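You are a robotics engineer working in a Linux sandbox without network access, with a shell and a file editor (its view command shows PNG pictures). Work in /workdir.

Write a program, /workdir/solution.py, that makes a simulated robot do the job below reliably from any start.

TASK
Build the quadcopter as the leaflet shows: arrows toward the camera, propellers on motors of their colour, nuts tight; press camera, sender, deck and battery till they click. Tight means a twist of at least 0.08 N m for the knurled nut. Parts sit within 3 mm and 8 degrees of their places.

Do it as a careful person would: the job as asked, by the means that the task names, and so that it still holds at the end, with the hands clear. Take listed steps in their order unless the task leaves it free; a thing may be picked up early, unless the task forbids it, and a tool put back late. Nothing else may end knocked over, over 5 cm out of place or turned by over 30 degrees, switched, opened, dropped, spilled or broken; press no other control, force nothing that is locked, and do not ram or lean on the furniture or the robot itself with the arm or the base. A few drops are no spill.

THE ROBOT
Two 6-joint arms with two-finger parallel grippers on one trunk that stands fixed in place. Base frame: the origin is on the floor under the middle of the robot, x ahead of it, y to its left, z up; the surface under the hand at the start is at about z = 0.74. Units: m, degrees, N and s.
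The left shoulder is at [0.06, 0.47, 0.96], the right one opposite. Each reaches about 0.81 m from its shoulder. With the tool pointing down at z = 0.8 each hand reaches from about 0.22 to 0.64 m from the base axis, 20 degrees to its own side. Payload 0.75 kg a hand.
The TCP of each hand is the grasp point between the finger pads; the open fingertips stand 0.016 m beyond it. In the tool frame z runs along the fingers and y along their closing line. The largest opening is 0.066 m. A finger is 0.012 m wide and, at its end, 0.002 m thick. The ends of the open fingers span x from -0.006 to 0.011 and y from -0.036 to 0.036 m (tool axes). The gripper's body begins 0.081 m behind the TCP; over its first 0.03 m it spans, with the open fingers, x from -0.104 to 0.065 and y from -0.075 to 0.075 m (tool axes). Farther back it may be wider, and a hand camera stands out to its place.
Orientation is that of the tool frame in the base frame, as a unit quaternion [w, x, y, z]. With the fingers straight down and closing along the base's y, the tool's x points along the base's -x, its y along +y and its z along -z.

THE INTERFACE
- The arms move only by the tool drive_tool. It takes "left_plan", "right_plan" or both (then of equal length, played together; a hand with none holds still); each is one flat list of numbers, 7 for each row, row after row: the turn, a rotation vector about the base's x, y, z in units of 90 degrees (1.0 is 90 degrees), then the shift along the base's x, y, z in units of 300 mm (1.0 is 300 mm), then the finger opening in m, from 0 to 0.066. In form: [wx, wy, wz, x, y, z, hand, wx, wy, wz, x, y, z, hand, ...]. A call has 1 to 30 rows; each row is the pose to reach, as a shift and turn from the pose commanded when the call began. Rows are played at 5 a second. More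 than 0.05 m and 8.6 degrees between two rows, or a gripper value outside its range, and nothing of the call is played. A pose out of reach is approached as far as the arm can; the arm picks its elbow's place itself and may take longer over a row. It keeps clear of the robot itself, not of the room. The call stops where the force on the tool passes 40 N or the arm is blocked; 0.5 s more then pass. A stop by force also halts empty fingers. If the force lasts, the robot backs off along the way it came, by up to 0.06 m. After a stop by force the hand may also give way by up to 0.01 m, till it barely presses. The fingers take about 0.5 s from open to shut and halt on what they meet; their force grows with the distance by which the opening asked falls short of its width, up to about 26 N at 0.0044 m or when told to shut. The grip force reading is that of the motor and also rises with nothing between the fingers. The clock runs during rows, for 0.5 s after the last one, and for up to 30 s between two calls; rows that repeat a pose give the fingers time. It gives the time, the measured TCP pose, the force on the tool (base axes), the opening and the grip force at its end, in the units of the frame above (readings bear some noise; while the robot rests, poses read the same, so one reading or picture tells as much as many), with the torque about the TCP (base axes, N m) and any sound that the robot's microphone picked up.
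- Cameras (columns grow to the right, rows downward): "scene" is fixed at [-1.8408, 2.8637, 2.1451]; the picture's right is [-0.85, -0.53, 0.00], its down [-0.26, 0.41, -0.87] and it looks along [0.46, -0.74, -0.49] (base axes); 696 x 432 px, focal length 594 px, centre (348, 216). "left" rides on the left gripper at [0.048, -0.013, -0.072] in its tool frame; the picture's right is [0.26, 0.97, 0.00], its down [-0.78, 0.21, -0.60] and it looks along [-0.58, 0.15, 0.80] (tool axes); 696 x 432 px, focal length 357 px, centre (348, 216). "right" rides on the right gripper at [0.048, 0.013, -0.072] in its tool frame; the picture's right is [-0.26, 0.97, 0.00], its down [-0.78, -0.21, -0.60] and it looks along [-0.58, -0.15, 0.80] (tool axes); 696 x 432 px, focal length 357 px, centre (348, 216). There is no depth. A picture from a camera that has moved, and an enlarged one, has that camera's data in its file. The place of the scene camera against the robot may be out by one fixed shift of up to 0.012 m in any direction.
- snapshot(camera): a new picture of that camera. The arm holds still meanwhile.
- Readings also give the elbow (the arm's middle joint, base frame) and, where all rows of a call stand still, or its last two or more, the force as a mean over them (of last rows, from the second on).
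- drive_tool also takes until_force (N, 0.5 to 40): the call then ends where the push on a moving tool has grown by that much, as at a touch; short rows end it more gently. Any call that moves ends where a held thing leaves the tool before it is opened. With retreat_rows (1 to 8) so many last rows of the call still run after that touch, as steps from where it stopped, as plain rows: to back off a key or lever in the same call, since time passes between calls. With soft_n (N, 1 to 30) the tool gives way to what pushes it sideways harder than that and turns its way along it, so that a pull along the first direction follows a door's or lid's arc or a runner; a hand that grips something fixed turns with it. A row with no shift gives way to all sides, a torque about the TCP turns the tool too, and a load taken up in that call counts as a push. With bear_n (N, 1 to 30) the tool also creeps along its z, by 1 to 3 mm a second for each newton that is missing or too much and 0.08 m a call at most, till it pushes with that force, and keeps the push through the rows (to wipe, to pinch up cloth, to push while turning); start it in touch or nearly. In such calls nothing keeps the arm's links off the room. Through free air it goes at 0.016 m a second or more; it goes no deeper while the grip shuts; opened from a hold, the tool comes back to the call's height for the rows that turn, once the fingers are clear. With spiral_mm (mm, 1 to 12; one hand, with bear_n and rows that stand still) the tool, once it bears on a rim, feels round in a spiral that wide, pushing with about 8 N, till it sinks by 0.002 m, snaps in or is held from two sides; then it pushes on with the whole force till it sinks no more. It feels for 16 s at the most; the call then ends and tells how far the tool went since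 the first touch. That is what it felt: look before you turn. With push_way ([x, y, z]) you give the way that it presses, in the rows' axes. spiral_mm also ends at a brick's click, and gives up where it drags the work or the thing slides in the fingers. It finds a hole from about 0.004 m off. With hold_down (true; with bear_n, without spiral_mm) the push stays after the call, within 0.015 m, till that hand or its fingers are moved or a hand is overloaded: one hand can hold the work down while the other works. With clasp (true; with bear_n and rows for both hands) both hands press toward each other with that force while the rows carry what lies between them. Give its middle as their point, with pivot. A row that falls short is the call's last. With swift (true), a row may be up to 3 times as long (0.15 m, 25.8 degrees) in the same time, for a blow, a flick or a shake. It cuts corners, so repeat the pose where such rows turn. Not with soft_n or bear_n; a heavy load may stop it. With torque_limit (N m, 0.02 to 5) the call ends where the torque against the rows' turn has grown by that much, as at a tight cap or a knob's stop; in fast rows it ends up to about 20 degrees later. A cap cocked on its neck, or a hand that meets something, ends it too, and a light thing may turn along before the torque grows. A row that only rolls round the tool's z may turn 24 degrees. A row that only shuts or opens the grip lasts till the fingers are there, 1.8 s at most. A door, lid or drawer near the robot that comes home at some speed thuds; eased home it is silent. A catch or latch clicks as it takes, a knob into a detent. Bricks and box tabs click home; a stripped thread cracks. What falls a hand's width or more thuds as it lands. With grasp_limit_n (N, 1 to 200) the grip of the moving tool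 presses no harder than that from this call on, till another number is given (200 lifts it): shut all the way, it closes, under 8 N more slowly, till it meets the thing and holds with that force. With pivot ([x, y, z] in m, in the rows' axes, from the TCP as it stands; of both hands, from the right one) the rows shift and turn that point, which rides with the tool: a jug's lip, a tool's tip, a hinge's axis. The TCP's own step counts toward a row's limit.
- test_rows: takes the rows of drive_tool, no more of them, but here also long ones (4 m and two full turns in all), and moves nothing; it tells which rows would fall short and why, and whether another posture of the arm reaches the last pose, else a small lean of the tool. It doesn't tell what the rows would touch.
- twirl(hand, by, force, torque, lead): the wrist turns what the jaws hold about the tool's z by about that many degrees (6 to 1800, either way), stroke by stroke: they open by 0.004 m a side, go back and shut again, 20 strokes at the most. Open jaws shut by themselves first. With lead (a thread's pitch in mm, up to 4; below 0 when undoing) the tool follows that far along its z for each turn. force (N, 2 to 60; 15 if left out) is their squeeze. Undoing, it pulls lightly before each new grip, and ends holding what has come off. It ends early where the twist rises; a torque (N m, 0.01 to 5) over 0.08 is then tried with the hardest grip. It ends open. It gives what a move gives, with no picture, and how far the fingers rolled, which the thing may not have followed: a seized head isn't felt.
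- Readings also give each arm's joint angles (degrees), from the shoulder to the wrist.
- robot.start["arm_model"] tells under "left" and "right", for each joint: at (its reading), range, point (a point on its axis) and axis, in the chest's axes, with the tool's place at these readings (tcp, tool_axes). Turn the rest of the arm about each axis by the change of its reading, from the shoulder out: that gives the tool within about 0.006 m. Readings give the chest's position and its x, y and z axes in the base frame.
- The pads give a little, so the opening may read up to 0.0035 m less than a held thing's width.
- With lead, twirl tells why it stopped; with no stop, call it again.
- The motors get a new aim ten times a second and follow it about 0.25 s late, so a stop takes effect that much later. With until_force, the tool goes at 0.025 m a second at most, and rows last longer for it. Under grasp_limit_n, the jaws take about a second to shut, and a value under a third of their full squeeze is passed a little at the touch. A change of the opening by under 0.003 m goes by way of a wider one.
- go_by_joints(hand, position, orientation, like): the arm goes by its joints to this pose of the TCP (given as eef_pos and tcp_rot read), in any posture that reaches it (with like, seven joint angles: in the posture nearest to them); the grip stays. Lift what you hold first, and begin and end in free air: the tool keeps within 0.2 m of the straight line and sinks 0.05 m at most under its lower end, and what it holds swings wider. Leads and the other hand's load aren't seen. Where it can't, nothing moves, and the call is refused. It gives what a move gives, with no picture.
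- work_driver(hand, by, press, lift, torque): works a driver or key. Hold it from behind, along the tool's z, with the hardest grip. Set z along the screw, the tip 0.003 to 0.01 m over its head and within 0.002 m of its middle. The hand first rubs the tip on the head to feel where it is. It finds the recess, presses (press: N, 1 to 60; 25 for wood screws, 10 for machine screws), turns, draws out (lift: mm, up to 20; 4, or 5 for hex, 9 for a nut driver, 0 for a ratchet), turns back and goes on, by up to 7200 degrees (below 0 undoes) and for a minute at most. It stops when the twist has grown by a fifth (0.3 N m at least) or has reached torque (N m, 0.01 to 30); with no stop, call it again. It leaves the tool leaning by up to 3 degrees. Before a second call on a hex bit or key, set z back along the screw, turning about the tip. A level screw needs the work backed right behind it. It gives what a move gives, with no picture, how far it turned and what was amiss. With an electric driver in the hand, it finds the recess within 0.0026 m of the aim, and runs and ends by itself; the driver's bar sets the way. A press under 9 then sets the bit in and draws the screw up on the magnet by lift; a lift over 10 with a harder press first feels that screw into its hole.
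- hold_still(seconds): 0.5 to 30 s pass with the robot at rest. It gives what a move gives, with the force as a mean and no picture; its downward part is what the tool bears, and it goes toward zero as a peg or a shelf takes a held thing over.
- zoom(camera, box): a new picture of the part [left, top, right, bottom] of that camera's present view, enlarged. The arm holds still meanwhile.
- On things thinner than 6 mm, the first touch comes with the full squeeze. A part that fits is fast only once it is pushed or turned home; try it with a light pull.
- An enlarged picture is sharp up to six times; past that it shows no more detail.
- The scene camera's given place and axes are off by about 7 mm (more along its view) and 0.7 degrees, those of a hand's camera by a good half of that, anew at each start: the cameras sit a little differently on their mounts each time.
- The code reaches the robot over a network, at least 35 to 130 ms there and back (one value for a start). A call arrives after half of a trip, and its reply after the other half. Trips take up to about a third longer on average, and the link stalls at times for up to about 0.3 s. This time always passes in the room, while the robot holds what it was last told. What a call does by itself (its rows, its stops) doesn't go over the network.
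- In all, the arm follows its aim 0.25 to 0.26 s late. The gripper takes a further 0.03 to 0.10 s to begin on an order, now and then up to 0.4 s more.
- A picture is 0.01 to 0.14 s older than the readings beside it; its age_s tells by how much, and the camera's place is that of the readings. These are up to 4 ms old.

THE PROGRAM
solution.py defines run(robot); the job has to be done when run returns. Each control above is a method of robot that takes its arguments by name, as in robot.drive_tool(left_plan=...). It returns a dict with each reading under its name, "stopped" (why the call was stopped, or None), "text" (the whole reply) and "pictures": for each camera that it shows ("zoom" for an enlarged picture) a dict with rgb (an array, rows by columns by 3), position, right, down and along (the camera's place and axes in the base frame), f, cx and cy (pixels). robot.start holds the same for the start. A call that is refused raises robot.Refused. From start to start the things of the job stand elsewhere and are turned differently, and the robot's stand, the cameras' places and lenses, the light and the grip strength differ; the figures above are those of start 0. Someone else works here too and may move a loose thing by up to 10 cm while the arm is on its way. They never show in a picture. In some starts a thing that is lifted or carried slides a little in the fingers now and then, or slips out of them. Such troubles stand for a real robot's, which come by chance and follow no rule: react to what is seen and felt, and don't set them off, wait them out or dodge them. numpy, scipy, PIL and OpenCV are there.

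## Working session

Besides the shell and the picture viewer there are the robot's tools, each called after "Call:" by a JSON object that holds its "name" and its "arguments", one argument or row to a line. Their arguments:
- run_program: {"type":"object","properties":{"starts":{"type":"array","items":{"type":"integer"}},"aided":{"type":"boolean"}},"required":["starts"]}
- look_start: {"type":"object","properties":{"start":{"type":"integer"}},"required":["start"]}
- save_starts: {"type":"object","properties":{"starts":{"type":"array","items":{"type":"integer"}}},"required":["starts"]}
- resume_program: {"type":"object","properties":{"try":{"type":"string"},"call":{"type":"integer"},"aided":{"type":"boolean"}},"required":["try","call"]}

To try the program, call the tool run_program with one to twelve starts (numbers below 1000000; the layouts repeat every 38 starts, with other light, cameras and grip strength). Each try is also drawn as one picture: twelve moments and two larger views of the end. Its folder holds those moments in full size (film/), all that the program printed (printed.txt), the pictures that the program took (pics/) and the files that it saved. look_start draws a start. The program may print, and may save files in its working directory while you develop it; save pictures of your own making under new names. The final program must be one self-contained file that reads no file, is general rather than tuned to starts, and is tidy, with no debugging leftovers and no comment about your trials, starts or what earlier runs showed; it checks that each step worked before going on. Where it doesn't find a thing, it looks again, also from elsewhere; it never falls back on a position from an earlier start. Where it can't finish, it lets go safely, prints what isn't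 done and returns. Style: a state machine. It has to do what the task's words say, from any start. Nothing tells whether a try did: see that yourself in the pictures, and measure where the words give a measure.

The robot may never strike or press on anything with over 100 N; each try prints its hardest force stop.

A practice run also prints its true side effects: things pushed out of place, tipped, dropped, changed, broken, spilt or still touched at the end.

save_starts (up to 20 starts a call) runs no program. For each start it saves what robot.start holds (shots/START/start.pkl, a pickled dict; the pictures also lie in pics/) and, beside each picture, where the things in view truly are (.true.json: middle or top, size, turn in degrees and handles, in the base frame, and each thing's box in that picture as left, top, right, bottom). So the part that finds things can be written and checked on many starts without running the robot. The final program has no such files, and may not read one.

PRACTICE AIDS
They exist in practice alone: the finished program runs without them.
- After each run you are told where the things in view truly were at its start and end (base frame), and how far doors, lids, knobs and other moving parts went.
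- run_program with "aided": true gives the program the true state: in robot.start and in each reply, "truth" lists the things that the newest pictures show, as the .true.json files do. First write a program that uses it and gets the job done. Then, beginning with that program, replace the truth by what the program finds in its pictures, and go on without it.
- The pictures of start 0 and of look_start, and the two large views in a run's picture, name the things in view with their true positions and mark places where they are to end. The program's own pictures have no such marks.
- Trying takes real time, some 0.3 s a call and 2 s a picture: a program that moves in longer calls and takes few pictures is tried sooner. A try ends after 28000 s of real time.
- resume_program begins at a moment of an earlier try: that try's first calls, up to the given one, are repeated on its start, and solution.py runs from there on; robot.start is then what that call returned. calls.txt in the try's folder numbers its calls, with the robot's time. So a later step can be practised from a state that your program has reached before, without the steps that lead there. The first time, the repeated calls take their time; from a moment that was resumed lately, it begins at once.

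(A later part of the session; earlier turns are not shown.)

```bash
cd /workdir; cat src/f_find.py
```

```text
# ---------------------------------------------------------------------------- finding things

TOP_ONLY = {WHITE: 0.9, YELLOW: 0.5}  # how far a colour shows on a part's top face alone


class Blob:
    """A patch of one colour, measured as if it lay flat at height z."""

    def __init__(self, outline, z):
        middle, sides, _ = cv2.minAreaRect(np.float32(outline[:, :2]))
        self.middle = np.r_[middle, z]
        self.length, self.width = max(sides), min(sides)


def morph(image, operation, size):
    return cv2.morphologyEx(image, operation, np.ones((size, size), np.uint8))


def outlines(mask):
    contours = cv2.findContours(np.uint8(mask), cv2.RETR_LIST, cv2.CHAIN_APPROX_SIMPLE)[0]
    return [contour[:, 0] for contour in contours if cv2.contourArea(contour, oriented=True) <= 0]


def ring(inner, outer):
    radius = np.hypot(*np.mgrid[-int(outer):int(outer) + 1, -int(outer):int(outer) + 1])
    return np.uint8((radius >= inner) & (radius <= outer))


def ring_mean(image, inner, outer):
    return cv2.filter2D(np.float32(image), -1, ring(inner, outer) / ring(inner, outer).sum())


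def spots(view, material, z):
    """Marks without a colour: a hole in an even grey ring, or a white block by a black lens."""
    half = int(1.4 * (view.eye[2] - z))
    corner = view.eye[:2] - half
    lens = np.array([[view.f, 0, view.centre[0]], [0, view.f, view.centre[1]], [0, 0, 1]])
    plane = lens @ view.T[:3, :3].T @ np.array([[1, 0, -half], [0, 1, -half], [0, 0, z - view.eye[2]]])
    rgb = cv2.warpPerspective(view.rgb, plane, (2 * half,) * 2,
                              flags=cv2.INTER_LINEAR | cv2.WARP_INVERSE_MAP)
    pale = cv2.min(rgb[..., 0], cv2.min(rgb[..., 1], rgb[..., 2]))
    if material == HOLE:
        low, high = cv2.erode(pale, ring(5, 6)), cv2.dilate(pale, ring(5, 6))
        mask = (pale < np.float32(0.8) * low) & (low > np.float32(0.8) * high) & (low > 45)
        mask &= ring_mean(morph(pale, cv2.MORPH_GRADIENT, 3) > 10, 7.8, 8.8) > 0.55
        mask &= ring_mean(suits(GREY, rgb), 4, 7) > 0.5
    else:
        low = cv2.erode(pale, ring(0, 5))
        mask = (low > np.float32(1.06) * cv2.dilate(low, ring(16, 18))) & (suits(WHITE, rgb) > 0.5)
        mask &= cv2.erode(cv2.blur(rgb[..., 0], (5, 5)), ring(12, 16)) < np.float32(0.42) * low
    return [Blob(outline + corner, z) for outline in outlines(morph(np.uint8(mask), cv2.MORPH_DILATE, 3))]


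def blobs(view, material, z, close=5, glare=False):
    if material in (HOLE, WHITE):
        found = spots(view, material, z)
    else:
        mask = morph(np.uint8(suits(material, view.rgb, glare) > 0.5), cv2.MORPH_OPEN, 2)
        found = [Blob(view.on_plane(outline, z), z)
                 for outline in outlines(morph(mask, cv2.MORPH_CLOSE, close))
                 if cv2.contourArea(outline) > 12]
    return [b for b in found if 180 < b.middle[0] < 850 and abs(b.middle[1]) < 750]


def marks(kind, views, known, glare):
    """The points where the sight lines to a kind's colour patches meet, likeliest first."""
    taken = np.reshape([apply(thing.T, middle) for thing in known for solid, middle
                        in zip(thing.shape.solids, thing.shape.middles) if solid.material == kind.colour], (-1, 3))
    z = TABLE + 8 + kind.mark[2]
    lines = [(i, view.eye, b.middle) for i, view in enumerate(views)
             for b in blobs(view, kind.colour, z, 13 if glare else 5, glare)
             if kind.sizes[0] < b.length < kind.sizes[1] and unit(view.eye - b.middle)[2] > 0.55
             and (np.linalg.norm(np.cross(taken - view.eye, unit(b.middle - view.eye)), axis=1) > 5).all()]
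    if not lines:
        return
    source, eyes, middles = map(np.array, zip(*lines))
    levels = TABLE + np.arange(2.0, 70, 2)
    points = eyes + (middles - eyes) * ((levels[:, None] - eyes[:, 2]) / (z - eyes[:, 2]))[..., None]
    radius = 2.5 + 0.1 * kind.sizes[1]
    votes = np.outer(0.2 - np.abs(levels - z) / 500, np.ones(len(lines)))
    for level, vote in zip(points, votes):
        a, b = cKDTree(level).query_pairs(radius, output_type='ndarray').T
        worth = (1 - np.linalg.norm(level[a] - level[b], axis=1) / radius) * (source[a] != source[b])
        np.add.at(vote, np.r_[a, b], np.r_[worth, worth])
    while votes.any():
        level, line = np.unravel_index(votes.argmax(), votes.shape)
        members = np.linalg.norm(points[level] - points[level, line], axis=1) < radius
        votes[:, members] = 0
        yield np.median(points[level, members], axis=0)


def best_views(views, point, radius, count, others=()):
    """The views that show the surroundings of a point best. Straight from above, things glare."""
    around = point + radius * np.array([(0, 0, 0), *[(0.6 * i, 0.6 * j, 0) for i, j in CORNERS]])
    worth = [view.clear(around, others).mean() ** 2 * (1 - 2 * abs(unit(view.eye - point)[2] - 0.9))
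             for view in views]
    return [views[i] for i in np.argsort(worth)[::-1][:count] if worth[i] > 0.1]


def agreement(shape, poses, views, others=()):
    """For each of some poses that fill the same room, the share of pixels of the right colour."""
    total, count = np.ones(len(poses)), 1
    for view in views:
        pixels = view.project(apply(poses[0], shape.corners))[0]
        grid = np.stack(np.meshgrid(*np.linspace(pixels.min(0), pixels.max(0), 50).T), -1)
        grid = grid[view.clear(view.on_plane(grid, apply(poses[0], shape.middle)[2]), others)]
        _, _, materials, faces = map(np.array, zip(*[shape.cast(T, view.eye, view.rays(grid)) for T in poses]))
        shaded = (materials[0] == WHITE) & (faces[0] @ poses[0][2, :3] < 0.3)
        telling = (materials > METAL).all(0) & ~shaded
        total += suits(materials[:, telling], view.at(grid[telling]), True).sum(1)
        count += telling.sum()
    return total / count


def lettering(T, views):
    """How much the face that would be the battery's top looks printed on; below 0 if it is plain."""
    points, score = apply(T, [[(x, y, BATTERY.height) for x in range(-10, 11)] for y in range(-24, 25)]), 0.0
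    for view in views:
        clear, shades = view.clear(points), view.at(view.project(points)[0])[..., 1]
        if clear.mean() > 0.6 and unit(view.eye - points[24, 10]) @ T[:3, 2] > 0.3:
            score += morph(shades, cv2.MORPH_BLACKHAT, 11)[clear].mean() / (shades[clear].mean() + 1) - 0.045
    return score


def true_twin(kind, T, views):
    """The one among the poses with the same outline whose colours or lettering suit the views."""
    poses = [T] + [T @ pose(kind.shape.middle, R) @ pose(-kind.shape.middle) for R in kind.twins]
    scores = [lettering(T, views) for T in poses] if kind is BATTERY else agreement(kind.shape, poses, views)
    return poses[(scores + 0.005 * np.eye(len(poses))[0]).argmax()]


def knurled(T, views):
    """Whether knurls show where a nut that stood like this would have its smooth top."""
    top = apply(T, NUT.shape.middle) + [rz(angle) @ [5.3, 0, 6] for angle in range(0, 360, 20)]
    shades = np.float32([view.at(view.project(top)[0])[:, 2] for view in views])
    roughness = np.median(np.abs(np.diff(shades, 2)), axis=1) / (shades.mean(1) + 20)
    return abs(T[2, 2]) > 0.9 and np.median(roughness) > 0.11


def true_side(T, views):
    """The pose of a nut that seems to stand. Upside down, it shows the edges of its collar too."""
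    if knurled(T, views):
        lying = [pose(apply(T, NUT.shape.middle) + 2.3 * UP - R @ NUT.shape.middle, R)
                 for R in NUT.turns(rx(90), 12)]
        return locate(NUT.shape, lying, views, spread(0.5, 10, 4, 0.5), 6).T
    poses = sorted([T, T @ pose(NUT.height * UP, rx(180))], key=tilt_of)
    upright, flipped = (refine(NUT.shape, T, views, T, spread(0.5, 5, 3, 0.7)).support for T in poses)
    return poses[int(flipped > 1.15 * upright)]


def true_turn(shape, T, view, others):
    """The pose of a propeller that may have been turned on its shaft; T if the view doesn't tell."""
    for angles in ([0], range(-90, 90, 6)) if view.clear([T[:3, 3]])[0] else ([0],):
        fit = locate(shape, [T @ pose(R=rz(angle)) for angle in angles], [view], spread(0.5, 4, 1, 0.5), 2, others)
        if fit.quality > 0.5 and fit.support > 70:
            return fit.T
    return T


def fit_part(kind, point, marked, views, others):
    """The best fit of a part, lying or leaning in any way, whose mark or middle is at this point."""
    def starts(turns, count):
        below = TOP_ONLY.get(kind.colour, 0) * np.ptp(kind.shape.solids[0].corners @ turns[0][2]) / 2
        guesses = [pose(point - (R @ kind.mark + below * UP if marked else R @ kind.shape.middle), R)
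                   for R in turns]
        return sweep(kind.shape, guesses, views[0], cov, 6, others)[:count] if views else []

    def merit(fit):
        if kind.twins and fit.quality > 0.1:
            fit.T = true_twin(kind, fit.T, views)
        if kind is NUT and fit.quality > 0.1 and knurled(fit.T, views[:4]):
            fit.quality *= 0.65
        fit.merit = (fit.quality * fit.support ** 0.2 * (1.15 if tilt_of(fit.T) < 9 else 1)
                     * agreement(kind.shape, [fit.T], views[:4], others)[0] ** 2)
        return fit.merit

    views, cov = best_views(views, point, kind.shape.radius, 8, others), spread(kind.lean, 10, 4, 4)
    fits = [refine(kind.shape, T, views[:4], guess, cov, others, ((9, 5, 2), (4, 2, 1.2)))
            for rest in kind.rests if kind is not NUT or rest[2, 2] > -0.5
            for _, T, guess in starts(kind.turns(rest, 12), 4 if rest[2, 2] > 0.5 else 2)]
    best = max(fits or [Fit(pose(point), cov)], key=merit)
    if best.quality < 0.1:
        return best
    leaning = [best.T]
    if best.quality < 0.3:
        leaning += [T for _, T, _ in starts([R @ turn(35 * axis) for R in kind.turns(np.eye(3), 12)
                                             for axis in np.r_[np.eye(2, 3), -np.eye(2, 3)]], 2)]
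    for T in leaning:
        for _ in range(2):
            fit = refine(kind.shape, T, views[:4], T, spread(20, 10, 5, 5), others,
                         ((16, 8, 3), (7, 3, 1.5), (4, 2, 1.2)))
            T = fit.T
        if kind.slant(T) > 9 and fit.quality > max(best.quality + 0.08, kind.quality + 0.12):
            best = max(best, fit, key=merit)
    return best


def fit_points(view, T, points, pixels, cov):
    """The pose near T that puts points of a shape on their pixels, and its misfit."""
    prior, stiffness = T, np.linalg.inv(cov)
    for _ in range(4):
        here = view.project(apply(T, points))[0].ravel()
        J = np.array([view.project(apply(nudged(T, 0.01 * step), points))[0].ravel() - here
                      for step in np.eye(6)]).T / 0.01 / 1.5
        miss, back = (np.ravel(pixels) - here) / 1.5, difference(prior, T)
        T = nudged(T, np.linalg.solve(J.T @ J + stiffness, J.T @ miss + stiffness @ back))
    return T, miss @ miss + back @ stiffness @ back


def find_frame(view, cov):
    """The bare frame's fit and kind, from its motors. Its front is where the orange cradle is."""
    motors = [(b.middle, colour) for colour in (BLUE, GREEN)
              for b in blobs(view, colour, TABLE + MOTOR_TOP - 1)
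              if 20 < b.width < 45 and b.length < 1.45 * b.width]
    cradles = [b.middle for b in blobs(view, ORANGE, TABLE + 15, 9) if 12 < b.length < 45]
    points = np.array([(x, y, MOTOR_TOP - 1) for x, y in MOTORS] + [(0, -64, 15)])
    guesses = {}
    for (a, _), (b, _) in itertools.combinations(motors, 2):
        for i, j in itertools.permutations(range(4), 2):
            if abs(norm(b - a) / norm(points[j] - points[i]) - 1) > 0.2:
                continue
            R = swing(points[j] - points[i], b - a)
            T = pose((a + b - R @ (points[i] + points[j])) / 2, R)
            places = apply(T, points)
            match = tuple((k, n) for k in range(4) for n, (p, _) in enumerate(motors)
                          if norm(p - places[k]) < 28)
            swapped = {motors[n][1] != MOTOR_COLOURS[k] for k, n in match}
            if len(swapped) == 1 and any(norm(cradle - places[4]) < 25 for cradle in cradles):
                pixels = view.project([motors[n][0] for _, n in match])[0]
                T, misfit = fit_points(view, T, points[[k for k, _ in match]], pixels, cov)
                guesses[match] = misfit - 30 * len(match), T, FRAMES[swapped.pop()]
    best = Fit(np.eye(4), cov), None
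    for _, T, kind in sorted(guesses.values(), key=lambda guess: guess[0])[:2]:
        fit = refine(kind.shape, T, [view], T, cov, rounds=((10, 6, 3), (6, 3, 1.5), (3, 1.2, 0.8)))
        if fit.quality > best[0].quality:
            best = fit, kind
    return best


def find_mount(hand, views):
    """The camera's true pose in the tool frame. In the mean of many views only the open fingers stay dark."""
    fingers = Shape(finger_solids(OPEN, 0, 40, True) + finger_solids(OPEN, -0.01))
    light = sum(view.rgb.mean(2, keepdims=True) for view in views)
    outline = 255 * ramp(ramp(light, *np.percentile(light, [10, 60])), 0.3, 0.7)
    view = View(dict(views[0].lens, rgb=outline), np.ones(3), nominal_mount(hand), pose())
    cov = spread(0.3, 0.3, 5, 5)
    guesses = sweep(fingers, [pose(view.T[:3, 2] * depth) for depth in range(-16, 17, 4)], view, cov, 18)
    fits = [refine(fingers, T, [view], pose(), cov, rounds=((14, 7, 3), (6, 3, 1.5), (3, 1.2, 0.8)))
            for _, T, _ in guesses]
    return inv(max(fits, key=lambda fit: fit.quality).T) @ view.T
```

```bash
cd /workdir; sed -n 1,330p src/k_job.py
```

```text
# ---------------------------------------------------------------------------- the job

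State = enum.Enum('State', 'START SURVEY CALIBRATE CHOOSE SEARCH APPROACH GRASP DRAG CARRY SET_DOWN '
                           'ALIGN FEEL INSERT PRESS PULL RELEASE INSPECT STRAIGHTEN SCREW TIGHTEN '
                           'RECOVER BACK_OUT CHECK FINISH DONE')

SURVEY_POSES = ((0, 230, -22), (0, 420, -20), (-5, 530, -5), (-20, 540, 0), (-22, 430, -20),
                (-35, 270, -22), (-55, 380, -20), (-40, 480, -15), (-35, 610, 20), (-48, 580, 10),
                (-62, 500, -10))
MOST_MOVES, MOST_SURVEYS, MOST_SWINGS, ENOUGH_EDGES = 30, 5, 6, 55
TIGHT, WRIST_FRICTION, STROKE = 0.08, 0.04, 332


class Job:
    """The state machine. Each state is the method of its name and returns the next state."""

    def __init__(self, robot):
        self.robot, self.room = robot, Room()
        self.hands = [Hand(robot, hand, self.room) for hand in HANDS]
        self.planner = Planner(self.room, self.hands)
        self.calibration = Calibration(self.hands)
        self.steps = leaflet(FRAMES[0])
        self.hand, self.move, self.lost, self.views = self.hands[0], None, None, []
        self.looked, self.moves, self.surveys, self.blind, self.swung = None, 0, 0, 0, []

    def run(self):
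        state = State.START
        while state is not State.DONE and self.moves < MOST_MOVES + 10:
            try:
                state = getattr(self, state.name.lower())()
            except (Trouble, ValueError, self.robot.Refused) as trouble:
                print(f'{state.name}: {trouble}')
                self.note_failure(state)
                state = State.RECOVER
        left = [step.kind.name for step in self.steps if not step.done]
        print('Not done: ' + ', '.join(left) if left else 'The quadcopter is built.')

    # ---- helpers

    def use(self, hand):
        """Makes one hand the working one, with the other out of its way."""
        self.hand = hand
        for other in self.hands:
            if other is not hand:
                other.park()
        return hand

    def nearest_hand(self, point):
        return min(self.hands, key=lambda hand: (not hand.load, norm(point - SHOULDER[hand.hand])))

    def lose(self, thing):
        self.lost = thing
        if thing in self.room.parts:
            self.room.parts.remove(thing)

    def doubt(self, thing):
        """Gives a thing up for lost, and notes that what was seen there may be something else."""
        if thing in self.room.parts:
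            self.room.decoys.append(thing.middle)
        self.lose(thing)

    def finished(self, step):
        step.done = True
        self.moves, self.surveys, self.planner.failures = 0, 0, []

    def fitted(self, part, step):
        step.part = part
        self.room.mount(part, step.seat)
        if step.kind is not NUT:
            self.finished(step)

    def clicked(self):
        step = self.move and self.move.step
        return bool(step and step.kind.clicks and (step.done or 'snap' in self.hand.sounds))

    def loose_nut(self):
        return next((step for step in self.steps if step.part and not step.done), None)

    def crooked_blade(self):
        return next((blade for blade in self.room.blades()
                     if abs(yaw_of(blade.seat)) > 4 and self.swung.count(blade) < MOST_SWINGS), None)

    def note_failure(self, state):
        self.moves += 1
        if state in (State.APPROACH, State.GRASP):
            self.planner.failures.append(self.move.start @ self.move.grasp.T)
        elif state in (State.INSERT, State.PRESS, State.PULL) and self.hand.tries > 1:
            self.planner.failures.append(self.move.goal @ self.move.grasp.T)

    # ---- looking closely

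    def showing(self, view):
        """How many of the frame's edge samples should show past the fingers and other things."""
        frame = self.room.frame
        return Outline(frame.shape, frame.T, view, self.room.around(frame)).weight.sum()

    def see(self, thing, views, reach, cov=None, least=0.22):
        """Corrects a thing's pose from close views, the newest first. Gives the quality, 0 if it isn't there."""
        kind, T = thing.kind, thing.T
        if cov is None:
            T, cov = self.room.expected(thing, reach, views[0])
        turns = [0]
        if reach > 6 and (kind.period or abs(T[2, 2]) < 0.9):
            turns += [-1, 1, -2, 2, -3, 3] if thing is self.room.frame else [-3, 3]
        fit = locate(thing.shape, [nudged(T, [0, 0, k * reach / 7.5, 0, 0, 0]) for k in turns], views, cov,
                     reach, self.room.around(thing))
        if reach > 4 and len(views) == 1:
            least = max(least, 0.25, kind.quality)
        if fit.quality < least or fit.support < 12 or kind is NUT and agreement(NUT.shape, [fit.T], views)[0] < 0.6:
            return 0
        if not kind.period:
            fit.T[:3, :3] = swing(T[:3, 2], fit.T[:3, 2]) @ T[:3, :3]
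        self.room.put(thing, fit.T)
        return fit.quality

    def must_see(self, thing, views, reach):
        if not (self.see(thing, views, reach) or self.see(thing, views[:1], 2.5 * reach)):
            self.doubt(thing)
            raise Trouble(f'the {thing.kind.name} is not where it was')

    def see_load(self, view, cov=None):
        """Corrects how the load sits in the fingers. Unless it has slid, its distance is kept."""
        hand, load, before = self.hand, self.hand.load, self.hand.load.T
        sight, steady = unit(load.middle - view.eye), spread(0.7, 1, 1, 1)
        steady[3:, 3:] -= 0.998 * np.outer(sight, sight)
        quality = self.see(load, [view], 3, steady if cov is None else cov)
        slid = cov is None and norm(difference(load.T, before) / [3, 3, 3, 1, 1, 1]) > 1
        if slid or quality < 0.35:
            self.see(load, [view], 10, spread(8, 8, 4, 3), quality + (-0.02 if slid else 0.08))
        hand.hold = inv(hand.tool) @ load.T

    def see_blades(self, view):
        """Corrects how the mounted propellers are turned, from a view that has just shown the frame."""
        for blade in self.room.blades():
            T = inv(self.room.frame.T) @ true_turn(blade.shape, blade.T, view, self.room.around(blade))
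            self.room.mount(blade, pose(blade.seat[:3, 3], rz(wrapped(2 * yaw_of(T)) / 2)))

    def see_assembly(self, reach):
        view = self.hand.look()
        self.must_see(self.room.frame, [view], reach)
        self.see_blades(view)
        return view

    def sits(self, part, seat, view):
        """Whether a part is seen in its seat. Along the line of sight a picture tells less."""
        misfit = min((difference(T, self.room.frame.T @ seat) for T in part.T @ part.kind.symmetries), key=norm)
        sight = unit(part.middle - view.eye)
        return (norm(misfit[:3]) < 7 and norm(np.cross(misfit[3:], sight)) < 2
                and abs(misfit[3:] @ sight) < (2.8 if np.ptp(part.shape.corners[:, 0]) > 30 else 5))

    def adopt(self, part, view):
        """Takes a part as fitted if it is seen in an open seat and doesn't have to click."""
        for step in self.steps:
            if step.kind is part.kind and not (step.part or step.kind.clicks) and self.sits(part, step.seat, view):
                self.fitted(part, step)
                return True
        return False

    def misfit(self, view):
        """The turn and shift from the load to its seat, as far as a view shows them."""
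        frame = self.room.frame
        self.see_load(view)
        if self.showing(view) > ENOUGH_EDGES:
            self.blind = 0 if self.see(frame, [view], 3) or self.see(frame, [view], 7) else self.blind + 1
        if self.blind > 3:
            raise Trouble('the frame is not where it was')
        return difference(frame.T @ self.move.step.seat, self.hand.load.T)

    def over_goal(self, height):
        """The tool's pose with its load so high over its goal."""
        goal = self.room.frame.T @ self.move.step.seat if self.move.step else self.move.goal
        return raised(goal @ inv(self.hand.hold), height)

    def lifts_frame(self, unseen):
        """Lifts the load a little and looks whether the frame comes with it; if so, sets both down."""
        hand, frame = self.hand, self.room.frame
        hand.bear(1, hand.load.T[:3, 3], rows=2)
        down, standing, seat = hand.tool, frame.T, inv(frame.T) @ hand.load.T
        hand.line(raised(down, 10), 3, free=False)
        view, sightings = hand.look(), [(0.1, unseen)]
        self.see_load(view)
        for T in (standing, hand.load.T @ inv(seat)):
            self.room.put(frame, T)
            quality = self.see(frame, [view], 3, spread(2, 1, 1, 1))
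            risen, apart = ((frame.T - standing) @ seat)[2, 3], norm((frame.T @ seat - hand.load.T)[:3, 3])
            sightings.append((quality, apart < max(risen, 4)))
        self.room.put(frame, standing)
        if max(sightings)[1]:
            hand.line(down, 3, free=False)
        return max(sightings)[1]

    def calibrate_on(self, view):
        """Learns from a view from afar if it shows the frame."""
        frame = self.room.frame
        fit, kind = find_frame(view, spread(3, 10, 50, 10))
        if frame and (fit.quality < 0.3 or kind is not frame.kind):
            fit = locate(frame.shape, [frame.T], [view], spread(2, 3, 10, 5), 15)
        if fit.quality > 0.3:
            if not frame:
                self.room.frame, self.steps = Thing(kind.shape, fit.T, kind), leaflet(kind)
            self.calibration.add(view, fit)
            self.room.frame.T = self.calibration.place

    def take_stock(self, views):
        """Finds the frame again, and missing parts. True if nothing is lost any more."""
        room, frame, before = self.room, self.room.frame, self.room.frame.T
        for T in (before, likeliest_place(frame, views)):
            room.put(frame, T)
            near = sorted(views, key=self.showing, reverse=True)[:3]
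            if near and self.showing(near[0]) > ENOUGH_EDGES and self.see(frame, near, 8, least=frame.kind.quality):
                room.put(frame, on_table(frame.T))
                self.lost = None if self.lost is frame else self.lost
                break
        else:
            room.put(frame, before)
        missing = self.lost and self.lost is not frame and room.missing(self.lost.kind)
        room.find_parts(views)
        if missing and room.missing(self.lost.kind) < missing:
            self.lost = None
        return not self.lost

    # ---- looking around

    def start(self):
        for hand in self.hands:
            hand.gain = white_balance([self.robot.start['pictures'][hand.hand]['rgb']])
            hand.follow([hand.rest], opening=OPEN)
            hand.jump(hand.rest)
        return State.SURVEY

    def survey(self):
        """Sweeps both hands over the table, each time a little differently."""
        first = not self.room.trays
        self.views, self.surveys = [], self.surveys + 1
        if self.surveys > MOST_SURVEYS:
            self.moves = max(self.moves, MOST_MOVES)
            return State.FINISH
        aside = (0, 1, -1)[(self.surveys - first) % 3]
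        for hand in self.hands:
            self.use(hand)
            views = []
            for azimuth, radius, pitch in SURVEY_POSES:
                R = rz((azimuth + 7 * aside) * SIDE[hand.hand])
                T = pose(SHOULDER[hand.hand] + R @ [radius, 0, 30], R @ ry(180 - pitch) @ rz(40 * aside))
                if first:
                    hand.follow([T], free=False)
                views.append(hand.look() if first else hand.look_from(T))
            if first:
                hand.mount = find_mount(hand.hand, views)
                for view in views:
                    self.calibrate_on(hand.placed(view))
            else:
                views += map(hand.look_from, hand.viewpoints(self.room.frame.middle, 280 + 25 * aside, 3 + abs(aside)))
            self.views += views
        if first:
            return State.CALIBRATE if self.room.frame else State.SURVEY
        self.take_stock(self.views)
        if self.lost is self.room.frame:
            return State.SURVEY
        self.lost = None
        return State.CHOOSE

    def calibrate(self):
        """Views the frame from all round to find the joints' offsets, then maps the table."""
        for hand in self.hands[::-1]:
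            for T in self.use(hand).viewpoints(self.room.frame.T[:3, 3], 280, 6):
                self.views.append(hand.look_from(T))
                self.calibrate_on(self.views[-1])
        self.views = [view.arm.placed(view) for view in self.views]
        self.room.survey(self.views)
        self.room.find_parts(self.views)
        self.room.decoys = list(self.room.strangers(self.views))
        return State.SURVEY if any(map(self.room.missing, KIT)) else State.CHOOSE

    def search(self):
        """Looks round the place where a thing was lost."""
        point = np.r_[self.lost.middle[:2], TABLE]
        if self.room.doubts(point) > 1:
            return State.SURVEY
        hand = self.use(self.nearest_hand(point))
        views = [hand.look_from(T) for T in hand.viewpoints(point, 250, 4)]
        return State.CHOOSE if self.take_stock(views) else State.SURVEY

    def choose(self):
        steps = [step for step in self.steps if not step.done]
        self.views, self.moves = [], self.moves + 1
        if self.moves > MOST_MOVES:
            return State.FINISH
        if self.lost:
            return State.SEARCH
        if self.crooked_blade() and not self.hand.load:
            return State.STRAIGHTEN
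        if self.loose_nut() and not self.hand.load:
            return State.SCREW
        if not steps:
            return State.CHECK
        if not self.room.loose(steps[0].kind):
            return State.SURVEY
        self.move = self.planner.plan(steps)
        if self.move:
            self.take_over()
            return State.CARRY if self.hand.load else State.APPROACH
        print(f'There is no way to fit the {steps[0].kind.name} as things lie.')
        hand = self.use(self.nearest_hand(self.room.frame.middle))
        thing = hand.load or self.room.loose(steps[0].kind)[0]
        if hand.load:
            hand.let_go()
        self.doubt(thing)
        return State.SEARCH

    def take_over(self):
        """Takes on the planned move's hand and its choice among the thing's like-looking poses."""
        self.room.put(self.move.thing, self.move.start)
        if self.use(self.move.hand).load:
            self.hand.hold = inv(self.hand.tool) @ self.move.start

    # ---- picking up

    def approach(self):
        """Goes over the thing and looks whether it is still there, with room round it."""
        hand, move, thing, kind = self.hand, self.move, self.move.thing, self.move.thing.kind
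        hand.travel(hand.above(move.start @ move.grasp.T @ pose(-25 * UP), 20), OPEN)
        self.views = [hand.look()]
        self.room.see_trays(self.views[0])
        self.must_see(thing, self.views, 14)
        frame = self.room.frame
        if 0 < norm(frame.middle - thing.middle) < 190 and self.showing(self.views[0]) > 3 * ENOUGH_EDGES:
            self.must_see(frame, self.views, 5)
        if kind.twins:
            thing.T = true_twin(kind, thing.T, self.views)
```

```bash
cd /workdir; sed -n 331,660p src/k_job.py
```

```text
        if kind is NUT and abs(thing.T[2, 2]) > 0.9:
            thing.T = true_side(thing.T, self.views)
        if self.adopt(thing, self.views[0]):
            return State.CHOOSE
        tool, heights = thing.T @ move.grasp.T, self.room.heights(self.room.with_riders(thing))
        gap = self.planner.finger_room(tool[None], move.grasp.width, heights)[1][0]
        if norm(difference(thing.T, move.start)) > 12 or not hand.reaches(tool, 21):
            return State.CHOOSE
        if gap < min(move.start_gap, 8) and self.looked is not thing:
            self.looked = thing
            return State.CHOOSE
        self.move = move._replace(start_gap=gap or move.start_gap)
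        return State.GRASP

    def grasp(self):
        """Goes down round the thing under the camera's eye, and shuts the fingers."""
        hand, thing, grasp = self.hand, self.move.thing, self.move.grasp
        hand.line(raised(thing.T @ grasp.T, 16), 20, opening=grasp.width + 14)
        self.views.insert(0, hand.look())
        self.must_see(thing, self.views, 5)
        if self.move.start_gap < FINGER_ROOM[0][0]:
            hand.settle(raised(thing.T @ grasp.T, 13), opening=grasp.width + self.move.start_gap)
        for _ in range(3):
            hand.settle(thing.T @ grasp.T)
            self.must_see(thing, [hand.look()], 3)
            if norm((thing.T @ grasp.T - hand.tool)[:3, 3]) < 3:
                break
        else:
            raise Trouble(f'the fingers did not get round the {thing.kind.name}')
        hold = inv(hand.tool) @ thing.T
        hand.grip(0)
        if self.move.dragged:
            return State.DRAG
        if not -4 < hand.width - grasp.width < 1.5:
            if hand.width < 1:
                self.doubt(thing)
            raise Trouble(f'the fingers shut to {hand.width:.1f} mm on the {thing.kind.name}')
        hold[1, 3] = inv(grasp.T)[1, 3]
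        hand.load, hand.hold, hand.held_width, hand.tries = thing, hold, grasp.width, 0
        self.room.put(thing, hand.tool @ hold)
        hand.withdraw(22)
        self.see_load(hand.look(), spread(1.5, 3, 1, 0.5))
        return State.CARRY

    def drag(self):
        hand, move = self.hand, self.move
        hand.line(move.goal @ inv(move.start) @ hand.tool, 6, free=False)
        self.room.put(move.thing, move.goal)
        hand.grip(move.grasp.width + move.goal_gap)
        hand.withdraw()
        self.lose(move.thing)
        return State.SEARCH

    def carry(self):
        hand, step = self.hand, self.move.step
        hand.travel(hand.above(self.over_goal(0), 14 + (step.kind.entry if step else 8)))
        return State.ALIGN if step else State.SET_DOWN

    def set_down(self):
        """Lowers the load step by step: it may have slid down in the fingers."""
        hand = self.hand
        self.see_load(hand.look())
        for height in (16, 10, 5, 0):
            if hand.force[2] < 8:
                hand.line(self.over_goal(height), 3 + height / 2, free=False)
        hand.bear(2, apply(hand.tool, TIP))
        return State.RELEASE

    # ---- fitting

    def align(self):
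        """Brings the part just over its pins or its pocket. If it hides the frame, peeks past it."""
        hand, frame, entry = self.hand, self.room.frame, self.move.step.kind.entry
        hand.sounds, hand.tries, self.blind = '', hand.tries + 1, 0
        view = hand.look()
        self.see_load(view)
        if self.showing(view) < ENOUGH_EDGES or not self.see(frame, [view], 12):
            aside = hand.above(shifted(hand.tool, 35 * unit(hand.tool[:3, 0] * [1, 1, 0])), 15)
            self.must_see(frame, [hand.look_from(aside)], 12)
            view = hand.look_from(hand.above(self.over_goal(0), entry + 10))
        misfit = self.misfit(view)
        if norm(misfit[:5]) > 6 or -misfit[5] > entry + 24:
            hand.line(self.over_goal(entry + 10), 10)
            self.misfit(hand.look())
        if hand.load.kind is NUT:
            return State.FEEL
        hand.line(self.over_goal(entry + 2), 8)
        return State.INSERT

    def feel(self):
        """Stands a nut off centre on the top of its shaft, which tells how far from the camera it is."""
        hand, top = self.hand, SHAFT_TOP - NUT_LOOSE
        aside = 4 * hand.tool[:3, 1]
        hand.settle(shifted(self.over_goal(top + 5), aside))
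        self.misfit(hand.look())
        hand.line(shifted(self.over_goal(top - 2), aside), 3, free=False)
        for push in (4, 4.5, 5, 6):
            hand.bear(push, hand.load.T[:3, 3])
            if hand.force[2] > 3.8:
                break
        view = hand.look()
        too_low, sight = top + self.misfit(view)[5], hand.load.middle - view.eye
        if abs(too_low) < 4.5:
            hand.hold = inv(hand.tool) @ shifted(hand.load.T, sight / sight[2] * too_low)
        hand.line(shifted(self.over_goal(top + 4), aside), 4)
        hand.line(self.over_goal(top + 3), 4)
        return State.INSERT

    def insert(self):
        """Bears lightly and slides by what the camera shows till the part sinks and comes to rest.
        Where it stands on a pin or a wall, taps all round that place."""
        hand, kind = self.hand, self.move.step.kind
        stuck, push, lowest = 0, 3.5, np.inf
        for _ in range(32):
            misfit = self.misfit(hand.look())
            height, off, touches = -misfit[5], norm(misfit[3:5]), hand.force[2] > 3.8
            sinks, lowest = height < lowest - 0.9, min(height, lowest)
            stuck = 0 if sinks else stuck + touches
            push = np.clip(push + 0.4 * max(4.5 - hand.force[2], -2) * (touches or not sinks), 2.5, 8)
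            home = height < (kind.slides if stuck > 1 else 1.9 if touches else 0.4) and off < 2.2
            if kind is NUT:
                home &= height < 0.9 + 0.2 * stuck
            if home or self.clicked():
                return State.PRESS if kind.clicks else State.RELEASE
            if off > 6 or norm(misfit[:2]) > 9 or stuck > 5 or height < -4:
                break
            slide = np.r_[misfit[2] * (kind.period > 0), (1 if touches else 0.7) * misfit[3:5]]
            threaded = 4 < height < kind.entry - 4.5
            if threaded and sinks and kind not in PROPELLERS.values():
                hand.line(raised(hand.tool, max(-0.5 - height, -18)), 5, free=False)
            elif touches and not sinks:
                radius = (0.7, 1.2, 0.5, 1.6, 0.9)[stuck - 1]
                ring = [np.r_[0, radius * rz(60 * k + 30 * stuck)[:2, 0]] for k in range(6)]
                hand.tap(push, hand.load.T[:3, 3], slide + np.array(ring + [np.zeros(3)]))
            else:
                hand.bear(push + threaded, hand.load.T[:3, 3], slide)
        raise Trouble(f'the {kind.name} does not go in')

    def press(self):
        """Presses ever harder till the part clicks."""
        hand, forces = self.hand, [27, 21, 15, 10, 6]
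        while not self.clicked():
            if not forces:
                return State.PULL
            hand.bear(forces.pop(), hand.load.T[:3, 3], rows=2)
        return State.RELEASE

    def pull(self):
        """Where no click was heard, the part is fast if it lifts the frame."""
        if not self.lifts_frame(unseen=True):
            raise Trouble(f'the {self.move.step.kind.name} does not click')
        self.finished(self.move.step)
        return State.RELEASE

    def release(self):
        hand, move = self.hand, self.move
        self.room.put(move.thing, self.over_goal(0) @ hand.hold)
        if self.clicked():
            print(f'The {move.thing.kind.name}', 'holds against a pull.' if move.step.done else 'has clicked.')
            self.fitted(move.thing, move.step)
        hand.load, hand.sounds = None, ''
        hand.bear(1, apply(hand.tool, TIP))
        hand.grip(move.grasp.width + min(move.goal_gap, 8))
        hand.withdraw(35)
        return State.INSPECT

    def inspect(self):
        """Looks whether the thing has stayed where it was put."""
        thing, step = self.move.thing, self.move.step
        self.hand.grip(OPEN)
        view = self.see_assembly(5) if step else self.hand.look()
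        if thing.seat is None:
            self.must_see(thing, [view], 5)
            if step and not self.adopt(thing, view):
                raise Trouble(f'the {thing.kind.name} does not sit in its place')
        return State.CHOOSE

    def straighten(self):
        """Swings a propeller back toward its place, with one blade loose between the fingers."""
        blade = self.crooked_blade()
        self.swung.append(blade)
        move = self.planner.straightening(blade)
        if not move:
            return State.CHOOSE
        hand, grasp = self.use(move.hand), move.grasp
        hand.travel(hand.above(blade.T @ grasp.T, 25), OPEN)
        self.see_assembly(10)
        hand.line(raised(blade.T @ grasp.T, 12), 8, opening=grasp.width + move.start_gap)
        hand.settle(blade.T @ grasp.T)
        self.see_assembly(4)
        hand.grip(grasp.width + 1.5)
        for _ in range(3):
            self.room.mount(blade, blade.seat @ pose(R=rz(np.clip(-yaw_of(blade.seat), -SWING / 3, SWING / 3))))
            hand.settle(blade.T @ grasp.T, 3)
        hand.grip(grasp.width + move.goal_gap)
        hand.withdraw(35)
        hand.grip(OPEN)
        self.see_assembly(5)
        for step in self.steps:
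            step.done &= step.kind is not NUT or norm((step.seat - blade.seat)[:2, 3]) > 1
        return State.CHOOSE

    # ---- screwing

    def on_nut(self, nut, aside=0.0):
        """The tool's pose at the start of a stroke, with the nut so far from the wrist's axis."""
        T = pose(nut.T[:3, 3] + (TIP[2] + 4) * UP, ry(180))
        return T @ pose(R=rz(-STROKE / 2 - self.hand.joints_for(T)[5])) @ pose(-aside * rz(35)[:, 0])

    def take_nut(self, nut, aside):
        hand = self.hand
        hand.roll(-STROKE / 2, 30)
        self.must_see(self.room.frame, [hand.look()], 4)
        if norm((self.on_nut(nut, aside) - hand.tool)[:3, 3] * [1, 1, 0.5]) > 1.1:
            hand.settle(self.on_nut(nut, aside))

    def turn_nut(self, nut, angle, **options):
        hand, start = self.hand, self.hand.q[5]
        hand.roll(hand.aim[5] + angle, 0, **options)
        if not 12 < hand.width < 18:
            raise Trouble('the fingers lost the nut')
        nut.seat = raised(nut.seat, max(THREAD * (start - hand.q[5]) / 360, NUT_TIGHT - nut.seat[2, 3]))

    def screw(self):
        """Runs a nut down in long strokes till it is nearly on the propeller."""
        step = self.loose_nut()
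        nut, hand = step.part, self.use(self.nearest_hand(step.part.middle))
        hand.travel(hand.above(self.on_nut(nut), 25), OPEN)
        if not self.see(nut, [self.see_assembly(10)], 5):
            step.part = None
            self.lose(nut)
            raise Trouble('the nut has come off')
        if self.crooked_blade():
            return State.STRAIGHTEN
        self.room.mount(nut, nut.seat)
        hand.line(self.on_nut(nut), 6, opening=30)
        for _ in range(8):
            left = 360 * (nut.seat[2, 3] - NUT_TIGHT - 0.3) / THREAD
            if left < 30 or hand.stopped:
                break
            self.take_nut(nut, 0)
            self.turn_nut(nut, min(left, STROKE), torque_limit=0.06)
        return State.TIGHTEN

    def tighten(self):
        """Turns on by small steps, with the nut well within the pads, till the wrist feels it is tight."""
        hand, step = self.hand, self.loose_nut()
        for spare in (0.04, 0.03, 0.015, 0):
            self.take_nut(step.part, 2)
            twists = [0]
            for _ in range(13):
                self.turn_nut(step.part, 7)
                twists.append(hand.twist())
                twist = np.mean(twists[-2:]) - WRIST_FRICTION
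                if twist > TIGHT + spare:
                    print(f'A nut is tight at {twist:.2f} N m.')
                    step.seat = step.part.seat = pose([*step.seat[:2, 3], NUT_TIGHT])
                    self.finished(step)
                    hand.grip(30)
                    hand.withdraw(35)
                    return State.CHOOSE
        raise Trouble('the nut does not get tight')

    # ---- ending

    def recover(self):
        """Gets the working hand back into free air."""
        if self.hand.load and self.clicked():
            return State.RELEASE
        for hand in self.hands:
            if hand.dropped:
                self.lose(hand.load)
                hand.load = None
        hand, step = self.hand, self.move and self.move.step
        if not hand.load:
            hand.grip(hand.width + 8)
        elif step and (np.abs(self.over_goal(0) - hand.tool)[:3, 3] < [5, 5, step.kind.entry]).all():
            return State.BACK_OUT
        if hand.pressed or hand.clearances([hand.tool], hand.obstacles())[0] < 12:
            hand.withdraw(15)
        return State.CHOOSE

    def back_out(self):
        """Draws back a part that went in only some way, unless it sticks and lifts the frame."""
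        self.moves += 1
        if not self.lifts_frame(unseen=False):
            return State.RECOVER
        self.hand.tries += 1
        return State.INSERT if self.hand.tries < 4 else State.RELEASE

    def check(self):
        """Looks the propellers and nuts over from both sides."""
        frame, views = self.room.frame, []
        for hand in self.hands:
            views += [hand.look_from(T) for T in self.use(hand).viewpoints(frame.middle, 230, 2)]
        verdicts = {step: [] for step in self.steps if step.seat[2, 3] >= MOTOR_TOP and not step.kind.clicks}
        for view in views:
            if self.see(frame, [view], 8):
                self.see_blades(view)
                for step, verdict in verdicts.items():
                    if self.see(step.part, [view], 3):
                        verdict.append(self.sits(step.part, step.seat, view))
        if self.crooked_blade():
            return State.CHOOSE
        for step, verdict in verdicts.items():
            step.done = any(verdict) or not verdict
        self.moves = MOST_MOVES
        return State.FINISH

    def finish(self):
        """Sets down what is still held and takes the hands away."""
        for hand in self.hands:
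            if hand.load:
                self.hand, self.move = hand, self.planner.dropping(hand.load)
                if self.move and self.moves < MOST_MOVES + 5:
                    self.take_over()
                    self.carry()
                hand.let_go()
        for hand in self.hands:
            hand.park()
        return State.DONE


def run(robot):
    Job(robot).run()
```

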